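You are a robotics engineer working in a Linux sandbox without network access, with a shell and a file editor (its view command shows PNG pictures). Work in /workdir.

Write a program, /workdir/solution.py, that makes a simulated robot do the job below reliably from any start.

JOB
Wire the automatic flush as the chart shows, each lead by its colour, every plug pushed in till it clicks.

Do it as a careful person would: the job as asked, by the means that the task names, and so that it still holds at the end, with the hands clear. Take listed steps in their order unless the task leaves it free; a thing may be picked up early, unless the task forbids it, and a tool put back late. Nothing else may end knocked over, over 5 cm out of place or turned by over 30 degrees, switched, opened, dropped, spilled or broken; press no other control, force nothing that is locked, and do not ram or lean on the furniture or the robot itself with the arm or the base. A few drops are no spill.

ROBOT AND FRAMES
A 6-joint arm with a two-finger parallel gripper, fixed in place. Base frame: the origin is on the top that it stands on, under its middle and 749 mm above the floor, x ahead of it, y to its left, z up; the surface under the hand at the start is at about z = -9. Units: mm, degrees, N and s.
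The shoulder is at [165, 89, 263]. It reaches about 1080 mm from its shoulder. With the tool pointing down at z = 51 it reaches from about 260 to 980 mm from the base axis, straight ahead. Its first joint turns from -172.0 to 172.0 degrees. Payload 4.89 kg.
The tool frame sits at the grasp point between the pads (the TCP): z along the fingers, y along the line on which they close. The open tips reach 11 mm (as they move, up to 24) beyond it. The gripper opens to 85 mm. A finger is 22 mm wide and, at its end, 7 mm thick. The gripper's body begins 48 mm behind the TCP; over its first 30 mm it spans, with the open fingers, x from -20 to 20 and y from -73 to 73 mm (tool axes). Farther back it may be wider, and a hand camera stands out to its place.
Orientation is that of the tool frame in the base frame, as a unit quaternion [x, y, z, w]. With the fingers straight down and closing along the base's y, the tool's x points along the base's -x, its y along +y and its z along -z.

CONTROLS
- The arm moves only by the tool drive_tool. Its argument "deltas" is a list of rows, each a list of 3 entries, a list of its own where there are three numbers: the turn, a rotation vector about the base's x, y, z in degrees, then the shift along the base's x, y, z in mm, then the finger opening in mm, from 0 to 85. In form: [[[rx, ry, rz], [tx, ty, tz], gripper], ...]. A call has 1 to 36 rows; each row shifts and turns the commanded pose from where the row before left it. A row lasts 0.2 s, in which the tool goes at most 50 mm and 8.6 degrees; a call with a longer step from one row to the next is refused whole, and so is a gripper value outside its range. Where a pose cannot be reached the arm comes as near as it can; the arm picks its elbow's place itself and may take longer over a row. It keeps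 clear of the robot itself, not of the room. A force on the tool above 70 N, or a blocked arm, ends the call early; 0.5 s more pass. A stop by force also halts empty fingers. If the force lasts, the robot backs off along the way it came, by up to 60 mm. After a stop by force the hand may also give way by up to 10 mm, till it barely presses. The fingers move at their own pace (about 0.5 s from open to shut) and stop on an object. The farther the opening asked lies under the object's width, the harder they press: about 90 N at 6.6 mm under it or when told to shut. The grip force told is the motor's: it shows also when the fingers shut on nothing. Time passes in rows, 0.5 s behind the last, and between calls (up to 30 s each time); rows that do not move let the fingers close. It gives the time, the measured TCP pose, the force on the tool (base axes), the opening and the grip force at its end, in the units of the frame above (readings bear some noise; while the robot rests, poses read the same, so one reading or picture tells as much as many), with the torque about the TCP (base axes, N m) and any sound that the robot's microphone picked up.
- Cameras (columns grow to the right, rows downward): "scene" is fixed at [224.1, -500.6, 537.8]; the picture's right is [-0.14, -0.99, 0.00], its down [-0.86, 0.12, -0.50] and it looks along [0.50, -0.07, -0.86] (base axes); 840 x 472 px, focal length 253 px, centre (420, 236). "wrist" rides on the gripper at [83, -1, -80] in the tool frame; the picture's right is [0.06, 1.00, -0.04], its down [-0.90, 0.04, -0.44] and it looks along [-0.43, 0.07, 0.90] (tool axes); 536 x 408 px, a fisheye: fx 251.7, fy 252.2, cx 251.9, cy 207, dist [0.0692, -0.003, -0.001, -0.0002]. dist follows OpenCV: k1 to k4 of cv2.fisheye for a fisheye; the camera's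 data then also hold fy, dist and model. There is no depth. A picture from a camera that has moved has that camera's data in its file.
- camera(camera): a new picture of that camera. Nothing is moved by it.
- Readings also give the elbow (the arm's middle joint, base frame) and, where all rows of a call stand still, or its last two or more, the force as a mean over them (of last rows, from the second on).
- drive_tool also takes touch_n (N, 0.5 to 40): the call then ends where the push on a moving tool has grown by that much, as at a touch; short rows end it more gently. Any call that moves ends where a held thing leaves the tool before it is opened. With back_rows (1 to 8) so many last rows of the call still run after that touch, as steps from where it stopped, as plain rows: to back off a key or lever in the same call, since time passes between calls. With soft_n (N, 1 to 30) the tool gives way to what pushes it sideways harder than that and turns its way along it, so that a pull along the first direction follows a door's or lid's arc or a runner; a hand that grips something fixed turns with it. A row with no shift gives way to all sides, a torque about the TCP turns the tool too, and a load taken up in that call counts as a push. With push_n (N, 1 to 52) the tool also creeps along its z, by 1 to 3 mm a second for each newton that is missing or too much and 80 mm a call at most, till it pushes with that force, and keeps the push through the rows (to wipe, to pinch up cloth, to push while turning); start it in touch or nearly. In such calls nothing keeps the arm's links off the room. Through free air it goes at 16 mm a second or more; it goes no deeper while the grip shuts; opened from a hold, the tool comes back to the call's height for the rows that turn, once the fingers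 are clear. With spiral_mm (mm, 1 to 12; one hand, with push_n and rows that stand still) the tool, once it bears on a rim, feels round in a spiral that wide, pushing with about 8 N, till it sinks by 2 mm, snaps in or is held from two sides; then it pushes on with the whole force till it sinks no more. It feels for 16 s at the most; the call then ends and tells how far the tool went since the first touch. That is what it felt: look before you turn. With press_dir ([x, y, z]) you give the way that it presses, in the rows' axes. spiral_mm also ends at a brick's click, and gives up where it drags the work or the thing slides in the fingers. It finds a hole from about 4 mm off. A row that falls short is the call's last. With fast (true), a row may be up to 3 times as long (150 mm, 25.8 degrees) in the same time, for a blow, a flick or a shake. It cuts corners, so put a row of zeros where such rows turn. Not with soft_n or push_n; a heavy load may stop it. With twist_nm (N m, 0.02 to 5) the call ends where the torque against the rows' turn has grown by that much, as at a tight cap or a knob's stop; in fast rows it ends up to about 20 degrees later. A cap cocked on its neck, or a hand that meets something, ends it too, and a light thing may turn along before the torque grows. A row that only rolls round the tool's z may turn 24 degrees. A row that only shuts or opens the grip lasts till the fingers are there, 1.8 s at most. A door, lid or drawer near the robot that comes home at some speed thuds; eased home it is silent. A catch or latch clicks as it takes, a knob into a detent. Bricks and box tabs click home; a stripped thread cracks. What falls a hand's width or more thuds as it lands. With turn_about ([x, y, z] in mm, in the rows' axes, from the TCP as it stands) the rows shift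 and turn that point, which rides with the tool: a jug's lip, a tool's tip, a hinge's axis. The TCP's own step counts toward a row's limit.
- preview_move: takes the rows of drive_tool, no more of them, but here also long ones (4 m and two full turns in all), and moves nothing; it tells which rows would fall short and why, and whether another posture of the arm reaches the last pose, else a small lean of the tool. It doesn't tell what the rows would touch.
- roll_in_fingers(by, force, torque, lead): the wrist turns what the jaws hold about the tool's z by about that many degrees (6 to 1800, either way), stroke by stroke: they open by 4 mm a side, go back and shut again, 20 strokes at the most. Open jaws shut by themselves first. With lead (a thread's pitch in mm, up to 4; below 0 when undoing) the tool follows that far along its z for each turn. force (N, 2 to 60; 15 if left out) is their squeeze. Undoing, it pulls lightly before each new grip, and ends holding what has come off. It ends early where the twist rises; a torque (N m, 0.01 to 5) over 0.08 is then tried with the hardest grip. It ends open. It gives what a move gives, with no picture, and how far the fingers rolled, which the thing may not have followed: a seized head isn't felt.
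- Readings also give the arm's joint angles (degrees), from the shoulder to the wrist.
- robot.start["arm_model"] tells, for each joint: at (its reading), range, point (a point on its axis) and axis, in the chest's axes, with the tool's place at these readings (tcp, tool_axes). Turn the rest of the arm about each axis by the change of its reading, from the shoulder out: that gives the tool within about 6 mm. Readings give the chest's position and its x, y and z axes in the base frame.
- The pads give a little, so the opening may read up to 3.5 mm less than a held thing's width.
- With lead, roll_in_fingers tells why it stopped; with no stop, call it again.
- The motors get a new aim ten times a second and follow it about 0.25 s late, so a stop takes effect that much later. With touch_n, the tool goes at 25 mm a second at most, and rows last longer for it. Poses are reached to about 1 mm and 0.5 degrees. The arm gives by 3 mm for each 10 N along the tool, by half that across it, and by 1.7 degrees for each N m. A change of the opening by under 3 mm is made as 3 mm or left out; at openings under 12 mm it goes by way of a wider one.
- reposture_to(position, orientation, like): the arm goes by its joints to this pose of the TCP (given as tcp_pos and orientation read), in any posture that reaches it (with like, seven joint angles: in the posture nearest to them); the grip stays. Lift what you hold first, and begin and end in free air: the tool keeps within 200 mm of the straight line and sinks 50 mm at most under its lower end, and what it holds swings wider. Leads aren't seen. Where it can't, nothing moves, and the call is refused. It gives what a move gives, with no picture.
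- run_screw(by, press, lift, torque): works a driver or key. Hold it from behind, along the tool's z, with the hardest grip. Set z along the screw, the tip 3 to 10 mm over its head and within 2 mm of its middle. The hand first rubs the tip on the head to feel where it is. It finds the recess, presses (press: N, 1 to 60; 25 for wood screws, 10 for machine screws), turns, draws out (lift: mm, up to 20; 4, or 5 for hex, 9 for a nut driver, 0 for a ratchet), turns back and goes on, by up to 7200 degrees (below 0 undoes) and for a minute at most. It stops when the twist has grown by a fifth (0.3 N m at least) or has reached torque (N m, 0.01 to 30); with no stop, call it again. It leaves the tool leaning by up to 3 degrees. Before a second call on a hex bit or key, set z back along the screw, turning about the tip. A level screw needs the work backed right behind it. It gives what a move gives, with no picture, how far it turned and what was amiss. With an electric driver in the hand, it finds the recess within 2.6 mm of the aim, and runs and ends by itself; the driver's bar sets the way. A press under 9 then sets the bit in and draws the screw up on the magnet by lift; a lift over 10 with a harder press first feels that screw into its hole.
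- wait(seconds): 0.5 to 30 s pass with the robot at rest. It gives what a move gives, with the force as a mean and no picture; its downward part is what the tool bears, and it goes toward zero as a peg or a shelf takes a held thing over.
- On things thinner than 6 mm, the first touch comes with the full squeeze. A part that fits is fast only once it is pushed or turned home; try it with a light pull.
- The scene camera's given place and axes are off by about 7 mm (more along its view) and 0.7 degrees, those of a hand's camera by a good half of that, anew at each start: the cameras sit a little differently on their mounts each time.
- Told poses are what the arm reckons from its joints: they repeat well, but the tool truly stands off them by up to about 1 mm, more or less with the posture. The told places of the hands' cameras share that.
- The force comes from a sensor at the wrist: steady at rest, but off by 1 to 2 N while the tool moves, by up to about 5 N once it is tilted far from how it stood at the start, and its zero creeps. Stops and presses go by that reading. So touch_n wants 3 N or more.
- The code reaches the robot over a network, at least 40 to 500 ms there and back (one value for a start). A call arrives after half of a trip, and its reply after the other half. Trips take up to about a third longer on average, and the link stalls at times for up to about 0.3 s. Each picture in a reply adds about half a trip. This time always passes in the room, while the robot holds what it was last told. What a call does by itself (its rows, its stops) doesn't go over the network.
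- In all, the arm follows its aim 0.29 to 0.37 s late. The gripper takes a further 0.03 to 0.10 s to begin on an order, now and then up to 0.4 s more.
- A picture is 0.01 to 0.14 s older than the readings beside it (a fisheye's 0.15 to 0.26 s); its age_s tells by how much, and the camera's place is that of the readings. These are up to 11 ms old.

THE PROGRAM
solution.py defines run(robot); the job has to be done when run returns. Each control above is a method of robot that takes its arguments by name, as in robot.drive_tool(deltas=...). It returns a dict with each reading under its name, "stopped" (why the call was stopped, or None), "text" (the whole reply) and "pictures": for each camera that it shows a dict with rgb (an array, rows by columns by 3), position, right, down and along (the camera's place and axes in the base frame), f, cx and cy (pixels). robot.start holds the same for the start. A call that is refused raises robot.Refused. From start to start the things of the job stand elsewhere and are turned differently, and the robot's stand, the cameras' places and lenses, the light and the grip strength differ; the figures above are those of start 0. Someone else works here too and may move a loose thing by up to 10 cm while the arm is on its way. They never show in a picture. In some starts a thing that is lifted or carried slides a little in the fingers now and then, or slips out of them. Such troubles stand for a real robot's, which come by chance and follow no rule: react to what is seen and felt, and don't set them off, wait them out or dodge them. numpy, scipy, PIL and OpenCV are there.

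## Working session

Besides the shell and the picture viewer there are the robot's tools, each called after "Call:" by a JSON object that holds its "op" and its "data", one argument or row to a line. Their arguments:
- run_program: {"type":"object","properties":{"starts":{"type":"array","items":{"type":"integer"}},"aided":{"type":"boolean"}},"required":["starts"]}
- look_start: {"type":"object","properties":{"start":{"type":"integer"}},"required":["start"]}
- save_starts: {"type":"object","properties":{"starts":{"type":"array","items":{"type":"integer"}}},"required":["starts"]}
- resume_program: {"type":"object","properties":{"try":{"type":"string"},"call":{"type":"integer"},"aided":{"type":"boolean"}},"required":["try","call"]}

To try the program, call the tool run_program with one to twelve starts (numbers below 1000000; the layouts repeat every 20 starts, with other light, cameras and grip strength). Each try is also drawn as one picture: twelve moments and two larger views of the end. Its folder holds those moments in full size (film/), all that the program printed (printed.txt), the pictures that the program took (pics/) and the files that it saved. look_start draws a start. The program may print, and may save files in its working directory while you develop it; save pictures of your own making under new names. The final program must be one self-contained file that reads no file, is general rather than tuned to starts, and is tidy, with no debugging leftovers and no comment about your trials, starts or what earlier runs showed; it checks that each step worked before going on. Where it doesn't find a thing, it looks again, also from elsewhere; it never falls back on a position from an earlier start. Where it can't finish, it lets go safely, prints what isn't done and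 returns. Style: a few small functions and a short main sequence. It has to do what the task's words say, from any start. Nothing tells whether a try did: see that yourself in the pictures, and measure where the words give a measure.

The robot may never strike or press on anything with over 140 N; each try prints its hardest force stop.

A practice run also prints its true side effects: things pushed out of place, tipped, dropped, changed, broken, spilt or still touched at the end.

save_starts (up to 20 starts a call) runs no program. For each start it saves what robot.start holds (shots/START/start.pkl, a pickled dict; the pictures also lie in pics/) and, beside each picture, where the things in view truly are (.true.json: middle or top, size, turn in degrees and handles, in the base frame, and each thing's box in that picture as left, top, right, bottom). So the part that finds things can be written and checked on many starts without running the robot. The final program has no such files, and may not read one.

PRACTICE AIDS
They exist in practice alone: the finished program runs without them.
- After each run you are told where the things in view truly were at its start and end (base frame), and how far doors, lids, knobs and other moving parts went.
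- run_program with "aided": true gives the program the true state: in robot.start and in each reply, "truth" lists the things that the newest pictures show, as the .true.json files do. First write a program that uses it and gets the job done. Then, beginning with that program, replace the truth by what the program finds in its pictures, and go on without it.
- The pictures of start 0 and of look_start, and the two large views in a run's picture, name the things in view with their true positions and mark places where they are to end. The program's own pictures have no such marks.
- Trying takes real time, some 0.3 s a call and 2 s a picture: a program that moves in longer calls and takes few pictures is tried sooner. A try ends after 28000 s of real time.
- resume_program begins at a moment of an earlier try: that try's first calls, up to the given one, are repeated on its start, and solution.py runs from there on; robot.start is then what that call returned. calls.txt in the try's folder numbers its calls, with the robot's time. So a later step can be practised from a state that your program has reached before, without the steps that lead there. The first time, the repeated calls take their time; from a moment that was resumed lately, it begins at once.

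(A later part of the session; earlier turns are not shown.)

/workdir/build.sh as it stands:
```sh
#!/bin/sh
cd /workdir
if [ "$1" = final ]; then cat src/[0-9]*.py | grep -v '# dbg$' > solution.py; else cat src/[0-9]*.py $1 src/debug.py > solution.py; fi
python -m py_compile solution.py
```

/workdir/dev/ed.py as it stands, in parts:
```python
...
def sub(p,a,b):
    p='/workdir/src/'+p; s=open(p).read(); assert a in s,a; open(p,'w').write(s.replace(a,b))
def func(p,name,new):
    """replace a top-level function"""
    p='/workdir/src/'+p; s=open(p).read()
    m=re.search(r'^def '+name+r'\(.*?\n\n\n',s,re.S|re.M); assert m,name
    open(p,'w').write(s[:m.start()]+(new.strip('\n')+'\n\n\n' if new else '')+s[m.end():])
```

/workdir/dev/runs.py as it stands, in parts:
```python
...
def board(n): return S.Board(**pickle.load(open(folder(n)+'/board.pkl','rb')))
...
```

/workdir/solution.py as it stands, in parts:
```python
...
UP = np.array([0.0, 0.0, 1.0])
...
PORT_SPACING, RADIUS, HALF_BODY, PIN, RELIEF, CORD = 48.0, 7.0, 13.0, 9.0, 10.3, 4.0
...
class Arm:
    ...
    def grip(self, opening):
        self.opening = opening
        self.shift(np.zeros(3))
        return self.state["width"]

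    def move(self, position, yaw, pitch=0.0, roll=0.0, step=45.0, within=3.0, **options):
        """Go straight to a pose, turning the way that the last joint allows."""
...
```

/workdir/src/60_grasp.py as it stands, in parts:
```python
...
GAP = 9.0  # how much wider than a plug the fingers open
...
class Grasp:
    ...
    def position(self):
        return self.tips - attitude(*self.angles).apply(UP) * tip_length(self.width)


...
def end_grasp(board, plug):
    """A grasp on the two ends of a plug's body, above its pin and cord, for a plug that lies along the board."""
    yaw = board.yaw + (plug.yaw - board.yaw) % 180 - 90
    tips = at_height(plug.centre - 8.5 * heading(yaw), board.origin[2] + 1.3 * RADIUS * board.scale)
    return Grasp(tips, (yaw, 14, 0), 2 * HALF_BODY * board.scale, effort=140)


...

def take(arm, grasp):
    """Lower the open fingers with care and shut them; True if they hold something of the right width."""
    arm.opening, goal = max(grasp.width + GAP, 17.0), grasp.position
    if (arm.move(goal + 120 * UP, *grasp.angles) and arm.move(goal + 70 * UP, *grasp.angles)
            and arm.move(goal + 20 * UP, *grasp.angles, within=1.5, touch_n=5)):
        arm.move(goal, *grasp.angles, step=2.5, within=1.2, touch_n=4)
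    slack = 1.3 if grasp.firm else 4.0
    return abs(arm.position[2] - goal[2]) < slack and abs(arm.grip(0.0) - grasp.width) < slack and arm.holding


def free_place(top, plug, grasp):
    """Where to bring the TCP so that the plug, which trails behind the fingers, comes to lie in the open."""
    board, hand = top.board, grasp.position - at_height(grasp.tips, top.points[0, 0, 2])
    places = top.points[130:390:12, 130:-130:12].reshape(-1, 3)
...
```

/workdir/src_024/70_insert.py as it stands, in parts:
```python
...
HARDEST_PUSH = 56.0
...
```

```bash
cd /workdir && cat src/70_insert.py src/80_main.py
```

```text
# ---------------------------------------------------------------- plugging in

STIFFNESS = 3.0  # newtons for each millimetre that the arm is told to go into something
HARDEST_PUSH = 56.0
ROCKS = (1, 2, 4, 7, 10, 13, 16, 19, 22, 25)  # degrees: a plug whose cord lifts its tail is taken nose down
SLID_THROUGH = 15.0  # the TCP comes this near to a socket only where the plug slides in the fingers
LOOSE = 3.5  # a plug that stands out by this much is not home
AIMS = ((0, 0), (0, 2.7), (0, -2.7), (2.7, 0), (-2.7, 0), (0, 5.4))


def facing(board, socket):
    """The tool's angles at a socket, with the least roll about the plug's axis at which the arm reaches it."""
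    def spare(angles):
        return min(40, posture(socket.position - attitude(*angles).apply([-NOSE, 0, 19]), angles)[1])
    return max(((board.yaw, 0, roll) for roll in sorted(range(-40, 41, 5), key=abs)), key=spare)


def body_end(view, colour, rim, forward):
    """How far ahead of `rim` the top of a plug's body ends; None if no such plug shows there."""
    steps = span(16, 0.25)
    rgb = view.sample(grid(rim, forward, np.cross(UP, forward), steps, span(1.5, 0.5))).mean(axis=0, keepdims=True)
    if colour_masks(rgb)[colour][0, :16].mean() < 0.4:
        return None
    tint = rgb[0] / (rgb[0].sum(axis=1, keepdims=True) + 1e-6) - 1 / 3
    body = np.median(tint[:32], axis=0)
    return steps[np.cumsum(np.clip(tint @ body / (body @ body) - 0.6, -0.3, 0.15)).argmax()]


def carry(arm, board, goal, angles):
    """Lift the plug, draw it away from the board and bring it to a pose, stopping if its cord catches."""
    right, out, _ = board.local(arm.position)
    start, height = arm.angles, board.local(goal)[2]
    return (arm.move(board.point(right, out, height), *start, touch_n=7)
            and (out > 100 or arm.move(board.point(right, 110, height), *start, touch_n=7))
            and arm.move(goal, *angles, touch_n=7) and arm.holding)


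def push_home(arm, board, socket, entered=False):
    """Push in, yielding sideways and raising the plug's nose where it jams; True if it clicked."""
    forward, rest, (yaw, pitch, roll) = heading(board.yaw), arm.force, facing(board, socket)
    arm.shift(20 * forward, 2.0, touch_n=4)
    touched, clicked, rocks = arm.position, arm.heard_click, list(ROCKS[:3] if entered else ROCKS)
    aim, turned = arm.position, arm.rotation
    for _ in range(28):
        load, lever = arm.force - rest, arm.position - socket.position
        push, entered = -load @ forward, entered or (arm.position - touched) @ forward > 0.9
        if clicked or not rocks or not arm.holding or -lever @ forward < SLID_THROUGH or push > 16 and not entered:
            break
        if push > HARDEST_PUSH - 14:
            pitch = rocks.pop(0)
        turn = attitude(yaw, pitch, roll) * arm.rotation.inv()
        shift = (min(HARDEST_PUSH - push, 8) * forward + 0.6 * (load + push * forward)) / STIFFNESS
        shift += turn.apply(lever) - lever
        if not arm.nudge(turn, shift):
            return arm.heard_click
        aim, turned, clicked = aim + shift, turn * turned, arm.heard_click
    if clicked and arm.shift(1.5 * forward):
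        aim += 1.5 * forward
    print('push', clicked, 'force', ((rest - arm.force) @ forward).round(1), 'touch', board.local(touched), 'end', board.local(arm.position), 'pitch', pitch)  # dbg
    if not arm.state["stopped"]:
        arm.nudge(arm.rotation * turned.inv(), arm.position - aim)
    return clicked or arm.heard_click


def press_from_behind(arm, board, socket):
    """Push in a plug that hangs in its socket, with the fingers shut behind its body; True if it clicked."""
    angles, behind = facing(board, socket), (2 * HALF_BODY + PIN) * board.scale + 11
    grasp = Grasp(socket.position + attitude(*angles).apply([behind, 0, 6]), angles, CORD + 1)
    return take(arm, grasp) and push_home(arm, board, socket, entered=True)


def insert(arm, board, socket, seat):
    """Offer the held plug to the socket, round about its middle if need be; True if it clicked home."""
    angles, outward = facing(board, socket), board.axes[1]
    for aside, up in AIMS:
        if not (arm.holding and arm.move(seat + (aside, 17, up) @ board.axes, *angles, within=1.0, touch_n=25)):
            break
        if push_home(arm, board, socket):
            return True
        if arm.holding and (arm.position - socket.position) @ outward < SLID_THROUGH + 1:
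            let_go(arm, board)
            if press_from_behind(arm, board, socket):
                return True
            break
        arm.shift(25 * outward, 4.0)
    arm.shift(25 * outward, 4.0)
    arm.shift(50 * outward + 18 * UP, touch_n=7)
    return False


def plug_in(arm, board, socket):
    """Carry the plug just taken to a socket, see that it still sits right in the fingers, and insert it."""
    depth = arm.position[2] - board.origin[2] - RADIUS * board.scale
    angles, outward = facing(board, socket), board.axes[1]
    seat = socket.position - attitude(*angles).apply([-NOSE, 0, depth])
    if not carry(arm, board, seat + 90 * outward + 18 * UP, angles):
        return False
    rim = arm.position + arm.rotation.apply([-NOSE, 0, depth - RADIUS * board.scale])
    slid = body_end(arm.look(), socket.colour, rim, -outward)
    print('nose', slid, 'depth', depth, 'roll', angles[2], 'seat', board.local(seat))  # dbg
    return (slid is not None and abs(slid) < 4.5 and arm.move(seat + 19 * outward + 18 * UP, *angles, touch_n=7)
            and insert(arm, board, socket, seat))


def choose_socket(top, plug):
    """Of a lead's free sockets, the one that neither drags its other plug along nor hangs over it."""
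    mates = [other.centre for other in top.plugs if other.colour == plug.colour and other is not plug] or [plug.centre]
    return min(free_sockets(top.board, plug.colour),
               key=lambda socket: abs(np.linalg.norm(socket.position - mates[0]) - 220))


def standing_out(arm, board, socket):
    """By how much the plug in a socket stands out, from a picture; None if there is no plug."""
    gaps = np.arange(-4, 14, 0.5)
    centres = socket.position + 0.6 * RADIUS * UP + np.outer(gaps + HALF_BODY * board.scale, board.axes[1])
    found = []
    for aside in (0, 45, -45):
        view = arm.look_from(socket.position + (aside, 25, 125) @ board.axes, *facing(board, socket))
        scores = likeness(lambda at: colour_masks(view.sample(at))[socket.colour], centres, board.yaw, board.scale)
        print('gap', board.sockets.index(socket), gaps[scores.argmax()], scores.max().round(2))  # dbg
        if scores.max() > 0.7:
            found.append(gaps[scores > scores.max() - 0.03].mean())
            if found[-1] < LOOSE:
                break
    return min(found, default=None)


def check_sockets(arm, board):
    """Look at every socket: note those that are empty, and press on any plug that may not be home."""
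    for socket in board.sockets:
        gap = standing_out(arm, board, socket)
        if gap is None:
            socket.plugged = False
        elif gap >= LOOSE or not socket.plugged:
            clicked = press_from_behind(arm, board, socket)
            withstood = arm.holding and (arm.position - socket.position) @ board.axes[1] > 2 * HALF_BODY
            socket.plugged = clicked or withstood and (socket.plugged or gap < LOOSE)
            let_go(arm, board)
    arm.shift(UP * (300 - board.local(arm.position)[2]))


# ---------------------------------------------------------------- the job

ROUNDS = 45


def next_plug(top, tried):
    """First a lead that is begun, then plugs that lie against the board, then the nearest that lies free."""
    def effort(plug):
        out = top.board.local(plug.centre)[1]
        grasp = firm_grasp(top, plug) or loose_grasp(top, plug, tried[plug.colour])
        hindrance = 1000 if not grasp else 0 if grasp.firm else grasp.effort / 2 + (80 if out > 70 else -220)
        return (out + hindrance - 500 * (plug.colour in begun(top.board))
                + 80 * len(tried[plug.colour]) + 150 * (plug.likeness < PLAIN))
    return min(top.plugs, key=effort)


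def choose_grasp(arm, top, plug, tried):
    """Look closely at a plug and pick a grasp; a plug that isn't there at first is looked for anew."""
    near, seen = close_up(arm, top.board, plug)
    print('near', seen and (seen.colour, top.board.local(seen.centre)[:2], wrap(seen.yaw - top.board.yaw), int(100 * seen.likeness)))  # dbg
    if not seen:
        return loose_grasp(top, plug, tried) if times_near(plug.centre, tried) else None
    firm = firm_grasp(near, seen) if times_near(seen.centre, tried) < 2 else None
    close, far = loose_grasp(near, seen, tried), loose_grasp(top, plug, tried)
    return firm or (far if not close or far and far.cord and far.effort + 60 < close.effort else close)


def handle_plug(arm, top, plug, tried):
    """Plug one plug in, or else lay it where it is easier to take; True if it went in."""
    socket, grasp = choose_socket(top, plug), choose_grasp(arm, top, plug, tried)
    print('plug', plug.colour, grasp and (grasp.angles[1:], grasp.firm, grasp.cord, 'e', grasp.effort), 'to', top.board.sockets.index(socket))  # dbg
    tried.append(grasp.tips if grasp else plug.centre)
    if not grasp:
        return False
    if take(arm, grasp):
        socket.plugged = grasp.firm and plug_in(arm, top.board, socket)
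        if arm.holding and not socket.plugged:
            lay_down(arm, free_place(top, plug, grasp), (arm.angles[0], *grasp.angles[1:]), min(4 + 2 * len(tried), 12))
    let_go(arm, top.board)
    return socket.plugged


def wire(arm, board):
    """Go on until every socket holds a plug that has clicked and still looks home."""
    _pickle.dump({**vars(board), 'sockets': [vars(s) for s in board.sockets], 'mount': arm.mount_error}, open('board.pkl', 'wb'))  # dbg
    tried = defaultdict(list)
    for _ in range(ROUNDS):
        if _ > 26: break  # dbg
        top = overview(arm, board, max(0, sum(map(len, tried.values())) - 5))
        if top.plugs:
            plug = next_plug(top, tried)
            if handle_plug(arm, top, plug, tried[plug.colour]):
                tried.clear()
            print('RESULT', plug.colour, not tried, ''.join(str(int(s.plugged)) for s in board.sockets), arm.state['time_s'])  # dbg
        if not free_sockets(board) or not any(plug.likeness > PLAIN for plug in top.plugs):
            check_sockets(arm, board)
        if not free_sockets(board):
            return
    raise Stuck("these plugs are not in: " + ", ".join(socket.colour for socket in free_sockets(board)))


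def run(robot):
    arm, board = Arm(robot), None
    try:
        board = find_board(arm)
        read_chart(arm, board, find_sockets(arm, board))
        feel_table(arm, board)
        wire(arm, board)
        print("All eight plugs have clicked home.")
    except (Stuck, robot.Refused) as reason:
        print("The wiring is not done:", reason)
        if arm.holding:
            with suppress(Stuck, robot.Refused):
                lay_down(arm, board.point(board.local(arm.position)[0], 160, 26), (board.yaw, 0, 0))
                let_go(arm, board)
```

```bash
cd /workdir && cat src/20_board.py src/30_sockets.py src/40_chart.py
```

```text
# ---------------------------------------------------------------- the board

@dataclass
class Board:
    """`origin` is the middle of the front edge at the table's height; `yaw` looks into the sockets."""
    origin: np.ndarray
    yaw: float
    length: float
    scale: float = 1.0
    sockets: tuple = ()

    @property
    def axes(self):
        return np.array([heading(self.yaw - 90), -heading(self.yaw), UP])

    def point(self, right, out, up):
        return self.origin + np.array([right, out, up]) @ self.axes

    def local(self, points):
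        return (points - self.origin) @ self.axes.T


def woodiness(view):
    hue, saturation = hue_and_saturation(view.rgb)
    return (np.clip((saturation - 0.10) / 0.15, 0, 1) * (np.abs(hue - 33) < 27)).astype(np.float32)


def plank_score(top):
    """How much wood a strip as wide as the board holds, beginning at each row."""
    inside = ndimage.uniform_filter1d(top, 22, axis=0, origin=-10)
    beside = ndimage.uniform_filter1d(top, 8, axis=0)
    return np.sqrt(inside.clip(0)) - np.roll(beside, 6, axis=0) - np.roll(beside, -28, axis=0)


def edge_score(top):
    return (top - np.roll(top, 2, axis=0)).clip(0)


def spot_board(view, middle, yaws, rate):
    """The long straight strip of wood that faces the robot, and how well it shows."""
    wood, steps, best = woodiness(view), span(700, 4.0), (0.0, None)
    for yaw in yaws:
        points = grid(at_height(middle, 0), heading(yaw - 90), heading(yaw), steps, steps)
        top = view.sample(points, wood)
        score = ndimage.uniform_filter1d(rate(top) * (points @ heading(yaw) > 100), 200, axis=1, mode="constant")
        row, column = np.unravel_index(score.argmax(), score.shape)
        if score[row, column] > best[0]:
            strip = (top[row:row + 5].max(axis=0) > 0.5) & (np.abs(steps - steps[column]) < 520)
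            runs = ndimage.label(ndimage.binary_closing(strip, np.ones(60)) | strip)[0]
            ends = points[row, runs == np.bincount(runs, strip).argmax()][[0, -1]]
            best = score[row, column], Board(ends.mean(axis=0), yaw, np.linalg.norm(ends[1] - ends[0]))
    return best


def find_board(arm):
    """Look round from high up, then again from straight before the board."""
    first = np.clip(bearing(arm.position), -65, 40)
    arm.shift(UP * max(0.0, 380 - arm.position[2]), 45)
    arm.move(at_height(heading(first) * min(np.hypot(*arm.position[:2]), 760), 400), arm.angles[0])
    for direction in [first] + sorted(range(-80, 41, 40), key=lambda other: abs(abs(other - first) - 40)):
        view = arm.look_from(at_height(460 * heading(direction), 480), direction, -10)
        score, board = spot_board(view, 600 * heading(direction), direction + span(130, 2.0), plank_score)
        print('rough', score, board)  # dbg
        for _ in range(3):
            if score < 0.12:
                break
            view, before = arm.look_from(board.point(0, 190, 370), board.yaw, 10), board
            score, board = spot_board(view, board.origin, board.yaw + span(20, 0.25), edge_score)
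            print(score, board)  # dbg
            if score > 0.55 and board.length > 600 and np.linalg.norm(board.origin - before.origin) < 70:
                return board
    raise Stuck("the board was not found")


# ---------------------------------------------------------------- the sockets

@dataclass(eq=False)
class Socket:
    position: np.ndarray
    colour: str = ""
    plugged: bool = False


def socket_templates():
    """A dark hole in a pale case, and a bright rim in a dark one, at 0.5 mm a pixel."""
    radius = np.hypot(*np.meshgrid(span(8, 0.5), span(8, 0.5)))
    hole = -np.clip((3.2 - radius) / 2.0 + 0.5, 0, 1)
    return hole.astype(np.float32), (np.exp(-(radius - 3.5) ** 2 / 1.4) + 0.3 * hole).astype(np.float32)


def peak(score):
    """Column and row of the highest value, to a fraction of a pixel."""
    padded = np.pad(score, 1, mode="reflect")
    row, column = np.unravel_index(score.argmax(), score.shape)
    lines = padded[row + 1, column:column + 3], padded[row:row + 3, column + 1]
    return np.array([column, row]) + [(a - c) / (2 * min(a - 2 * b + c, -1e-9)) for a, b, c in lines]


def spot_sockets(view, board, middle, wide, high, count=1):
    """The likeliest sockets on the upright plane through `middle`."""
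    points = grid(middle, board.axes[0], UP, span(wide + 8, 0.5), span(high + 8, 0.5))
    grey = cv2.GaussianBlur(np.sqrt(view.sample(points).mean(axis=2)), (0, 0), 0.8)
    score = np.max([cv2.matchTemplate(grey, shape, cv2.TM_CCOEFF_NORMED) for shape in socket_templates()], axis=0)
    found = []
    while len(found) < count and score.max() > 0.68:
        column, row = peak(score)
        found.append(middle + (column / 2 - wide) * board.axes[0] + (row / 2 - high) * UP)
        score[:, max(0, int(column) - 60):int(column) + 60] = 0
    return sorted(found, key=lambda point: point @ board.axes[0])


def sightings(views, board, sockets, radius, field):
    """Where each view shows each socket within `field` degrees of its axis and `radius` of where it is expected."""
    return [(view, index, view.project(point)) for view in views for index, socket in enumerate(sockets)
            if np.linalg.norm(socket - view.position) < 330
            and unit(socket - view.position) @ view.axes[:, 2] > np.cos(np.radians(field))
            for point in spot_sockets(view, board, socket, radius, radius)]


def triangulate(arm, board, views, sockets):
    """Fit the sockets and the camera's mounting to all views; None unless they agree and form a row."""
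    def misfit(values):
        for view in views:
            view.correct(values[:6])
        places = values[6:].reshape(-1, 3)
        return np.concatenate([view.project(places[index]) - pixel for view, index, pixel in seen]
                              + [values[:3] / 30, values[3:6], (values[6:] - np.ravel(sockets)) / 1000])

    for radius, field in ((14, 36), (14, 55), (4, 60)):
        seen = sightings(views, board, sockets, radius, field)
        fit = least_squares(misfit, np.r_[arm.mount_error, np.ravel(sockets)], loss="soft_l1", f_scale=0.5)
        errors = np.linalg.norm(misfit(fit.x)[:2 * len(seen)].reshape(-1, 2), axis=1)
        sockets = fit.x[6:].reshape(-1, 3)
        print('mount', radius, fit.x[:3], errors.max().round(1))  # dbg
    support = np.bincount([index for _, index, _ in seen], errors < 1.5, len(sockets))
    doubt = np.median(errors) * np.sqrt(np.linalg.inv(fit.jac.T @ fit.jac).diagonal()[:3].max())
    print('mount', fit.x[:6], 'rms', np.sqrt(np.mean(errors ** 2)).round(2), support, doubt.round(2))  # dbg
    if support.min() < 2 or doubt > 0.7 or np.linalg.svd(sockets - sockets.mean(axis=0))[1][1] > 4:
        return None
    arm.mount_error = fit.x[:6]
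    return sockets


def find_sockets(arm, board):
    """Measure the eight sockets, set the board's frame on them, and return the views that show them."""
    views = []
    for swing, nearer in ((0, 0), (7, 12), (-7, -25)):
        guesses = []
        for side, count, poses in ((0, 4, ((0, 45, 230), (-40, 25, 230), (0, 0, 200), (40, 25, 230))),
                                   (-1, 2, ((5, 25, 200), (30, 30, 225), (-20, 15, 215))),
                                   (1, 2, ((-5, 25, 200), (20, 15, 215), (-30, 30, 225)))):
            middle = board.point(side * board.length * 0.34, 0, 47)
            fresh = [arm.look_at(middle + 8 * UP, distance - nearer, board.yaw + turn + swing, pitch)
                     for turn, pitch, distance in poses]
            guesses += max((spot_sockets(view, board, middle, 125, 22, count) for view in fresh), key=len)
            views += fresh
        guesses.sort(key=lambda point: point @ board.axes[0])
        places = triangulate(arm, board, views, guesses) if len(guesses) == 8 else None
        if places is not None:
            board.sockets = tuple(Socket(place) for place in places)
            board.yaw = bearing(places[-1] - places[0]) + 90
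            board.scale = np.linalg.norm(places[5] - places[2]) / (3 * PORT_SPACING)
            board.origin = places.mean(axis=0) - 50 * UP
            return views
    raise Stuck("the sockets were not found")


# ---------------------------------------------------------------- the chart

def lettering(rgb):
    """The print in a patch, cut to its bounds and brought to one size; frames and edges are left out."""
    grey = cv2.GaussianBlur(rgb.mean(axis=2), (0, 0), 0.7)
    middle = grey[:, grey.shape[1] // 4:-grey.shape[1] // 4]
    ground = np.median(middle[-4:])
    ink = np.clip((grey - ground) * np.sign(middle[len(grey) // 2].mean() - ground), 0, None)
    ink = np.clip(ink - ndimage.maximum_filter1d(ink[-4:].max(axis=0), 5), 0, None)
    parts = ndimage.label(ink > 0.45 * np.percentile(ink, 98))[0]
    letters = ~np.isin(parts, np.r_[0, parts[0], parts[-1]]) & (np.bincount(parts.ravel())[parts] > 30)
    letters &= np.isin(parts, parts[int(0.4 * len(parts)):int(0.6 * len(parts))])
    if not letters.any():
        return np.zeros(14 * 64)
    rows, columns = np.nonzero(letters)
    frame = np.meshgrid(np.linspace(rows.min(), rows.max(), 14),
                        columns.mean() + columns.std() * np.linspace(-2, 2, 64))
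    shape = ndimage.map_coordinates(ink * ndimage.binary_dilation(letters, iterations=2), frame, order=1)
    return unit((cv2.GaussianBlur(shape, (0, 0), 1.0) - shape.mean()).ravel())


def chart_rows(view, board):
    """For each colour's line on the chart, the print at its left end and at its right end."""
    down = np.array([0, 0.5, -0.866]) @ board.axes
    page = view.sample(grid(board.point(0, -170, 150), board.axes[0], down, span(380, 0.5), span(150, 0.5)))
    lines = []
    for mask in colour_masks(page).values():
        parts, bars = ndimage.label(mask > 0.1)[0], []
        for label, box in enumerate(ndimage.find_objects(parts), 1):
            rows, columns = np.nonzero(parts[box] == label)
            if 120 < np.ptp(columns) < 440 and np.ptp(columns) > 3 * np.ptp(rows):
                ends = np.array([0, columns.max()])
                bars.append(np.c_[ends + box[1].start, np.polyval(np.polyfit(columns, rows, 1), ends) + box[0].start])
        lines.append(bars)
    if not all(lines):
        return None
    ends = np.array(min(product(*lines), key=lambda bars: np.ptp(bars, axis=0).sum()))
    levels = 80 + 96 * ends[:, 0, 1].argsort().argsort()
    square = cv2.findHomography(ends.reshape(-1, 2), np.array([[x, y] for y in levels for x in (100.0, 400.0)]))[0]
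    if square is None:
        return None
    page = cv2.warpPerspective(page, square, (680, 450))
    view.page = page  # dbg
    return [(lettering(page[y - 38:y + 38, 25:90]), lettering(page[y - 25:y + 25, 408:616])) for y in levels]


def pair_up(printed, labels):
    """Which label each print on the chart reads like, by what sets it apart; None where that isn't clear."""
    alike = unit(printed - np.mean(printed, axis=0)) @ unit(labels - np.mean(labels, axis=0)).T
    ranked = sorted((alike[range(4), order].sum(), order) for order in permutations(range(4)))
    print(alike[range(4), ranked[-1][1]].round(2), round(ranked[-1][0] - ranked[-2][0], 2))  # dbg
    return ranked[-1][1] if ranked[-1][0] > 1.6 and ranked[-1][0] - ranked[-2][0] > 0.4 else None


def labels_over(sockets, views, board, wide):
    """The print over each socket, as the nearest views together show it."""
    patch = grid(20 * UP, board.axes[0], -UP, span(wide, 0.5), span(11, 0.5))
    return [unit(sum(lettering(view.sample(socket.position + patch))
                     for view in sorted(views, key=lambda view: np.linalg.norm(view.position - socket.position))[:4]))
            for socket in sockets]


def read_chart(arm, board, views):
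    """Give each socket its colour, by matching the chart's numbers and words with the labels on the cases."""
    ports, devices = board.sockets[2:6], board.sockets[:2] + board.sockets[6:]
    labels = labels_over(ports, views, board, 12), labels_over(devices, views, board, 44)
    for right, distance, pitch in ((0, 360, 28), (-70, 330, 20), (70, 330, 20), (0, 310, 30), (0, 420, 35)):
        rows = chart_rows(arm.look_at(board.point(right, -170, 200), distance, board.yaw, pitch), board)
        orders = [pair_up(printed, seen) for printed, seen in zip(zip(*rows), labels)] if rows else [None]
        if all(orders):
            for colour, port, device in zip(COLOURS, *orders):
                ports[port].colour = devices[device].colour = colour
            print([socket.colour for socket in board.sockets])  # dbg
            return
    raise Stuck("the chart could not be read")
```

```bash
cd /workdir && cat src/50_leads.py src/debug.py dev/ed.py dev/sm.py
```

```text
# ---------------------------------------------------------------- the leads on the table

PLAIN = 0.97  # the likeness from which on a plug's outline is beyond doubt
LEAD = 535  # a lead's length from plug to plug


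@dataclass(eq=False)
class Plug:
    """`centre` is the middle of the coloured body; the pin points along `yaw`."""
    colour: str
    centre: np.ndarray
    yaw: float
    likeness: float = 0.0


def half_width(along):
    """Half the width of a plug's coloured part, along it from the middle of its body."""
    return np.interp(along, [-HALF_BODY - RELIEF, -HALF_BODY - 0.1, -HALF_BODY, HALF_BODY, HALF_BODY + 0.1],
                     [CORD / 2, RADIUS / 2, RADIUS, RADIUS, 0])


@cache
def plug_pattern():
    """Points on and around a plug, weighted by whether its colour belongs there; a full match gives 1.4."""
    along, across = (axis.ravel() for axis in np.meshgrid(np.arange(-29.5, 20), span(10.5, 1.0)))
    outside = np.abs(across) - half_width(along)
    zones = (((outside < 0) & (along > -HALF_BODY), 1.0), ((outside < 0) & (along < -HALF_BODY), 0.4),
             ((along > HALF_BODY + 0.5) & (outside < 6), -0.4),
             ((outside > 0.4) & (outside < 4.5) & (along < HALF_BODY) & (along > -22), -0.5))
    weights = sum(zone * total / zone.sum() for zone, total in zones)
    return np.c_[along, across][weights != 0], weights[weights != 0]


def likeness(colour_at, centres, yaw, scale):
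    """How much like a plug the colour looks around each centre."""
    shape, weights = plug_pattern()
    return colour_at(centres[:, None] + scale * shape @ [heading(yaw), heading(yaw + 90)]) @ weights


def free_sockets(board, colour=None):
    return [socket for socket in board.sockets if not socket.plugged and colour in (None, socket.colour)]


def used_sockets(board, colour=None):
    return [socket for socket in board.sockets if socket.plugged and colour in (None, socket.colour)]


def begun(board):
    return [colour for colour in COLOURS if len(used_sockets(board, colour)) == 1]


class Tabletop:
    """The table before the board as one view shows it, a millimetre to the pixel, and the loose plugs on it."""
    WIDE, DEEP = 560, 520

    def __init__(self, view, board):
        self.view, self.board = view, board
        self.points = grid(board.point(0, 0, RADIUS), *board.axes[:2], span(self.WIDE, 1.0), np.arange(self.DEEP))
        rgb = view.sample(self.points)
        self.rgb = rgb  # dbg
        self.masks, self.faint = colour_masks(rgb), colour_masks(cv2.GaussianBlur(rgb, (0, 0), 1.2), 0.3)
        self.coloured = sum(self.masks.values())
        self.bare = (self.coloured < 0.3) & (rgb.mean(axis=2) > 0.4)
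        for mask in self.masks.values():
            mask[:3] = 0
            bulky = cv2.erode(np.uint8(mask > 0.3), np.ones((31, 31)))
            mask[cv2.dilate(bulky, np.ones((65, 65))) > 0] = 0
        self.plugs = [plug for colour in COLOURS if free_sockets(board, colour) for plug in self.find_plugs(colour)]

    def at(self, image, points):
        local = self.board.local(points)
        return ndimage.map_coordinates(image, [local[..., 1], local[..., 0] + self.WIDE], np.float32, order=1)

    def flatten(self, point, height=RADIUS):
        """The point just above the table that is in line with the camera and a given one."""
        return self.view.on_plane(self.view.project(point), self.board.point(0, 0, height), UP)

    def bridged(self, colour):
        """A colour's mask, carried on under the cords that cross it."""
        mask = self.masks[colour]
        crossed = cv2.dilate(self.coloured - mask, np.ones((5, 5))) > 0.3
        disc = cv2.getStructuringElement(cv2.MORPH_ELLIPSE, (15, 15))
        return np.where(crossed, cv2.morphologyEx(mask, cv2.MORPH_CLOSE, disc), mask)

    def find_plugs(self, colour):
        mask, board, plugs = self.bridged(colour), self.board, []
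        match = partial(likeness, partial(self.at, mask), scale=board.scale)
        seeds = self.points[::2, ::2][cv2.blur(mask, (9, 9))[::2, ::2] > 0.72]
        for socket, out in product(used_sockets(board, colour), range(0, 60, 8)):
            seeds = seeds[np.linalg.norm(seeds - self.flatten(socket.position + out * board.axes[1]), axis=1) > 14]
        seeds, yaws = seeds[::len(seeds) // 1500 + 1], np.arange(0.0, 360.0, 10.0)
        scores = np.array([match(seeds, yaw) for yaw in yaws])
        while len(plugs) < len(free_sockets(board, colour)) and scores.max(initial=0) > 0.85:
            turn, seed = np.unravel_index(scores.argmax(), scores.shape)
            near = grid(seeds[seed], *board.axes[:2], span(2, 0.4), span(2, 0.4)).reshape(-1, 3)
            turns = yaws[turn] + span(9, 1.0)
            fine = np.array([match(near, yaw) for yaw in turns])
            weights = np.exp((fine - fine.max()) / 0.005)
            centre, yaw = np.average(near, 0, weights.sum(axis=0)), np.average(turns, 0, weights.sum(axis=1))
            plugs.append(Plug(colour, centre, yaw, fine.max()))
            scores[:, (np.abs((seeds - centre) @ heading(yaw)) < 22)
                   & (np.abs((seeds - centre) @ heading(yaw + 90)) < 9)] = 0
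        return plugs

    def follow_cord(self, plug):
        """Places along a plug's cord: the point on the table, the cord's direction, the way to the plug."""
        mask = cv2.GaussianBlur(self.bridged(plug.colour) + self.faint[plug.colour], (0, 0), 1.5)
        point, yaw, ahead = plug.centre - 20 * heading(plug.yaw), plug.yaw + 180, np.arange(3, 32)
        for length in range(25, LEAD - 30, 5):
            turns = yaw + span(33, 3.0)
            rays = point + np.array([heading(turn) for turn in turns])[:, None] * ahead[:, None]
            scores = self.at(mask, rays) @ np.where(ahead < 16, 1, 0.15) * (1 - 0.006 * np.abs(turns - yaw))
            if scores.max() < 0.3:
                return
            yaw = turns[scores.argmax()]
            point = point + 5 * heading(yaw)
            if self.at(mask, point[None])[0] > 0.1:
                yield self.flatten(point, CORD / 2) - CORD / 2 * UP, yaw, length

    def standing(self, colour):
        """The plugs of a colour that stand in their sockets, where the view shows them against the table."""
        return [Plug(colour, self.flatten(socket.position + 20 * self.board.axes[1]), self.board.yaw)
                for socket in used_sockets(self.board, colour)]

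    def cord(self, plug):
        """Places along a plug's cord; from where it is lost from sight, as followed from the lead's other end."""
        places = list(self.follow_cord(plug))
        mates = [other for other in self.plugs if other.colour == plug.colour and other is not plug]
        lost = places[-1][2] if places else 0
        return places + [(point, yaw + 180, LEAD - length) for mate in mates + self.standing(plug.colour)
                         for point, yaw, length in self.follow_cord(mate) if lost < LEAD - length < LEAD - 60]

    def cord_ends(self):
        """Where the cords of begun leads are lost from sight, in place of their hidden plugs."""
        return [Plug(colour, self.flatten(point + CORD / 2 * UP), yaw) for colour in begun(self.board)
                for point, yaw, _ in list(self.follow_cord(*self.standing(colour)))[20:][-1:]]

    def others(self, plug):
        """A mask of all the loose plugs but one, with their pins."""
        mask = np.zeros_like(self.coloured)
        for other in set(self.plugs) - {plug}:
            offset = (self.points - other.centre) / self.board.scale
            along, across = offset @ heading(other.yaw), offset @ heading(other.yaw + 90)
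            mask[(np.abs(across) < np.maximum(half_width(along), 3)) & (np.abs(along - 2) < HALF_BODY + PIN - 2)] = 1
        return mask

    def tethered(self, but=None):
        """A mask of the leads that hang from a socket."""
        return sum((self.masks[colour] for colour in COLOURS if colour != but and used_sockets(self.board, colour)),
                   np.zeros_like(self.coloured))

    def room(self):
        """How far each pixel is from anything but bare table."""
        return cv2.distanceTransform(np.uint8(ndimage.median_filter(self.bare, 3)), cv2.DIST_L2, 3)

    def beside(self, image, point, yaw, along, across):
        """How many square millimetres of a mask lie in two strips, one on either side of a line."""
        sides = np.r_[np.arange(*across), -np.arange(*across)]
        return np.sum(self.at(image, grid(point, heading(yaw), heading(yaw + 90), np.arange(*along), sides)) > 0.3)


def overview(arm, board, turn=0):
    """The table from above, from the first of several places that plainly shows a loose plug, of a begun lead best."""
    def worth(top):
        return max((min(plug.likeness, PLAIN) + (plug.colour in (begun(board) or COLOURS)) for plug in top.plugs),
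                   default=-1)

    places, tops = [(0, 120), (0, 280), (220, 120), (-220, 120), (380, 240), (-380, 240)], []
    arm.opening = 23.0
    for right, out in np.roll(places, -turn, axis=0):
        if leeway(board.point(right, out, 330)) > 0:
            top = Tabletop(arm.look_from(board.point(right, out, 330), board.yaw, -10), board)
            print('seen', [(p.colour, *board.local(p.centre)[:2].round(), round(wrap(p.yaw - board.yaw)), round(p.likeness, 2)) for p in top.plugs])  # dbg
            if worth(top) >= PLAIN + 1:
                return top
            top.plugs = top.plugs or top.cord_ends()
            tops.append(top)
    if not tops:
        raise Stuck("the table before the board is out of reach")
    return max(tops, key=worth)


def close_up(arm, board, plug):
    """A near view of a plug, and the plug as that shows it; None if it isn't there."""
    right, out, _ = board.local(plug.centre)
    top = Tabletop(arm.look_from(board.point(right, max(out - 55, 45), 145), board.yaw), board)
    return top, min((seen for seen in top.plugs
                     if seen.colour == plug.colour and np.linalg.norm(seen.centre - plug.centre) < 40),
                    key=lambda seen: np.linalg.norm(seen.centre - plug.centre), default=None)


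def feel_table(arm, board):
    """Set the board's frame at the table's height, by a touch on a bare spot."""
    top = overview(arm, board)
    spots = np.array([spot for spot in top.points[100:280:10, 360:-360:10].reshape(-1, 3) if leeway(spot) > 30])
    spot = spots[top.at(top.room(), spots).argmax()]
    if not arm.move(spot + 45 * UP, board.yaw) or arm.shift(-60 * UP, 2.0, touch_n=4):
        raise Stuck("the table was not felt")
    print('table', arm.position[2] - tip_length(arm.opening), 'guess', board.origin[2])  # dbg
    board.origin[2] = arm.position[2] - tip_length(arm.opening)
    arm.shift(100 * UP)




# ---- development log
import pickle as _pickle
_STD=('stopped', 'text', 'time_s', 'tcp_pos', 'orientation', 'ft_force', 'torque', 'width', 'gripper_force', 'joint angles', 'elbow', "joints allow a turn about the tool's z of", 'chest position', 'chest axes', 'truth', 'pictures','mean force')
_LOG=None
import builtins as _b, sys as _sys
def print(*a):
    np.set_printoptions(precision=2,suppress=True,linewidth=200,legacy='1.25')
    if _LOG: _b.print('##',*a,file=_LOG,flush=True)
    else: _b.print(*a)
class _Spy:
    def __init__(s,r): s.r=r; s.start=r.start; s.n=0; s.last=r.start; s.pics=[]; s.Refused=r.Refused
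    def __getattr__(s,name):
        def call(**kw):
            r=getattr(s.r,name)(**kw); s.n+=1
            f=_sys._getframe(1); who=[]
            while f and f.f_code.co_name!='run': who.append(f.f_code.co_name); f=f.f_back
            who='/'.join(w for w in who[::-1] if w!='drive')
            if name=='camera':
                p=dict(r['pictures'][kw['camera']]); p.pop('rgb')
                s.pics.append(dict(n=s.n,who=who,cam=kw['camera'],pic=p,state={k:v for k,v in s.last.items() if k not in('pictures','text','truth')},truth=r.get('truth')))
                _pickle.dump(s.pics,open('views.pkl','wb'))
                _b.print(s.n,'PIC',len(s.pics)-1,who,file=_LOG,flush=True)
            elif 'tcp_pos' in r:
                s.last=r
                _b.print(s.n,who,r['time_s'],r['tcp_pos'],'q7',r['joint angles'][-1],'F',r.get('mean force',r['ft_force']),'T',((Rotation.from_quat(r['orientation'])*FINGERS_DOWN.inv()).as_euler('ZXY',degrees=True)[[0,2,1]]*[1,-1,1]).round(1).tolist() if 'push' in who else '','g',round(r['gripper_force']),'w',r['width'],(r['stopped'] or '')[:60],{k:r[k] for k in r if k not in _STD and not k.startswith('stopped')} or '',file=_LOG,flush=True)
            return r
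        return call
_run=run
def run(robot):
    global _LOG
    _LOG=open('log.txt','w')
    try: _run(_Spy(robot))
    except Exception:
        import traceback; print('CRASH',traceback.format_exc())
import re
def sub(p,a,b):
    p='/workdir/src/'+p; s=open(p).read(); assert a in s,a; open(p,'w').write(s.replace(a,b))
def func(p,name,new):
    """replace a top-level function"""
    p='/workdir/src/'+p; s=open(p).read()
    m=re.search(r'^def '+name+r'\(.*?\n\n\n',s,re.S|re.M); assert m,name
    open(p,'w').write(s[:m.start()]+(new.strip('\n')+'\n\n\n' if new else '')+s[m.end():])
#!/usr/bin/env python
"""one line per round: sm.py 11_40 ... ; -q only shows rounds that are not plain successes"""
import sys,re,glob
q='-q' in sys.argv
names=[]
for a in sys.argv[1:]:
    if a=='-q': continue
    names+=[a] if '_' in a else [f"{a}_{d.split('start')[1]}" for d in sorted(glob.glob(f'/workdir/runs/{int(a):03d}_*'))]
for n in names:
    a,b=n.split('_',1); print('==',n); line='';k=0;odd=False;seat=[0,0,0]
    for l in open(f'/workdir/runs/{int(a):03d}_start{b}/log.txt'):
        l=l.strip(); f=[float(x) for x in re.findall(r'-?\d+\.?\d*',l)]
        if not l.startswith('##'):
            if not l[:1].isdigit(): print(l); continue
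            k=int(f[0]); who=l.split()[1]
            if 'take/grip' in who: line+=' w'+l.split(' w ')[1].split()[0]
            if ('stopped' in l or 'reach' in l or 'heard' in l) and 'push_home' not in who and 'feel' not in who:
                line+=f" [{k} {who.split('/')[-2]} {re.sub(r'.* w ','',l).replace('stopped in row','').replace('the force on the tool changed by as much','touch')[:46]}]"; odd=True
        elif l.startswith('## plug') or l.startswith('## near'): line+=(f'{k} ' if 'near' in l else ' ')+re.sub(r"\.\d*|array|[()\[\]',]",'',l[8:]).replace('  ',' ')
        elif l.startswith('## gap'): line+=f' {f[0]:.0f}:{f[1]}/{f[2]}'
        elif l.startswith('## nose'): seat=f[-3:]; line+=f" n{l.split()[2]}"
        elif l.startswith('## push'): line+=f" {'OK' if 'True' in l else 'miss'}({f[0]:.0f}N {f[1]-seat[0]:.1f},{f[3]-seat[2]:.1f} {f[2]:.1f}>{f[5]:.1f}{' p%d'%f[7] if len(f)>7 and f[7] else ''})"; odd|='False' in l or len(f)>7 and f[7]>2
        elif l.startswith('## RESULT'):
            if not q or odd or 'False' in l: print(line,'' if 'True' in l else 'x')
            line='';odd=False
        elif not any(w in l for w in('seen [','Board(','mount','## [','table')): print(k,line,l[:200]); line=''
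```

```bash
cd /workdir/dev && python - <<'E'
from ed import *
sub('60_grasp.py','board.origin[2] + 1.3 * RADIUS * board.scale)','board.origin[2] + RADIUS * board.scale)')
func('60_grasp.py','take','''
def take(arm, grasp):
    """Lower the open fingers with care and shut them; True if they hold something of the right width."""
    arm.opening, goal, slack = max(grasp.width + GAP, 17.0), grasp.position, 1.3 if grasp.firm else 4.0
    if (arm.move(goal + 120 * UP, *grasp.angles) and arm.move(goal + 70 * UP, *grasp.angles)
            and arm.move(goal + 20 * UP, *grasp.angles, within=1.5, touch_n=5)):
        arm.move(goal, *grasp.angles, step=2.5, within=1.2, touch_n=4)
    if abs(arm.position[2] - goal[2]) > slack:
        return False
    for margin in (1.5, -1.6) if grasp.width > 3 * RADIUS else ():
        arm.grip(grasp.width + margin)
    return abs(arm.grip(0.0) - grasp.width) < slack and arm.holding
''')
sub('70_insert.py','if push > HARDEST_PUSH - 14:','if push > 0.75 * min(HARDEST_PUSH, arm.state["gripper_force"]):')
E
cd /workdir && ./build.sh && grep -n "gripper_force" solution.py | head
```

```text
868:        if push > 0.75 * min(HARDEST_PUSH, arm.state["gripper_force"]):
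1040:_STD=('stopped', 'text', 'time_s', 'tcp_pos', 'orientation', 'ft_force', 'torque', 'width', 'gripper_force', 'joint angles', 'elbow', "joints allow a turn about the tool's z of", 'chest position', 'chest axes', 'truth', 'pictures','mean force')
1062:                _b.print(s.n,who,r['time_s'],r['tcp_pos'],'q7',r['joint angles'][-1],'F',r.get('mean force',r['ft_force']),'T',((Rotation.from_quat(r['orientation'])*FINGERS_DOWN.inv()).as_euler('ZXY',degrees=True)[[0,2,1]]*[1,-1,1]).round(1).tolist() if 'push' in who else '','g',round(r['gripper_force']),'w',r['width'],(r['stopped'] or '')[:60],{k:r[k] for k in r if k not in _STD and not k.startswith('stopped')} or '',file=_LOG,flush=True)
```

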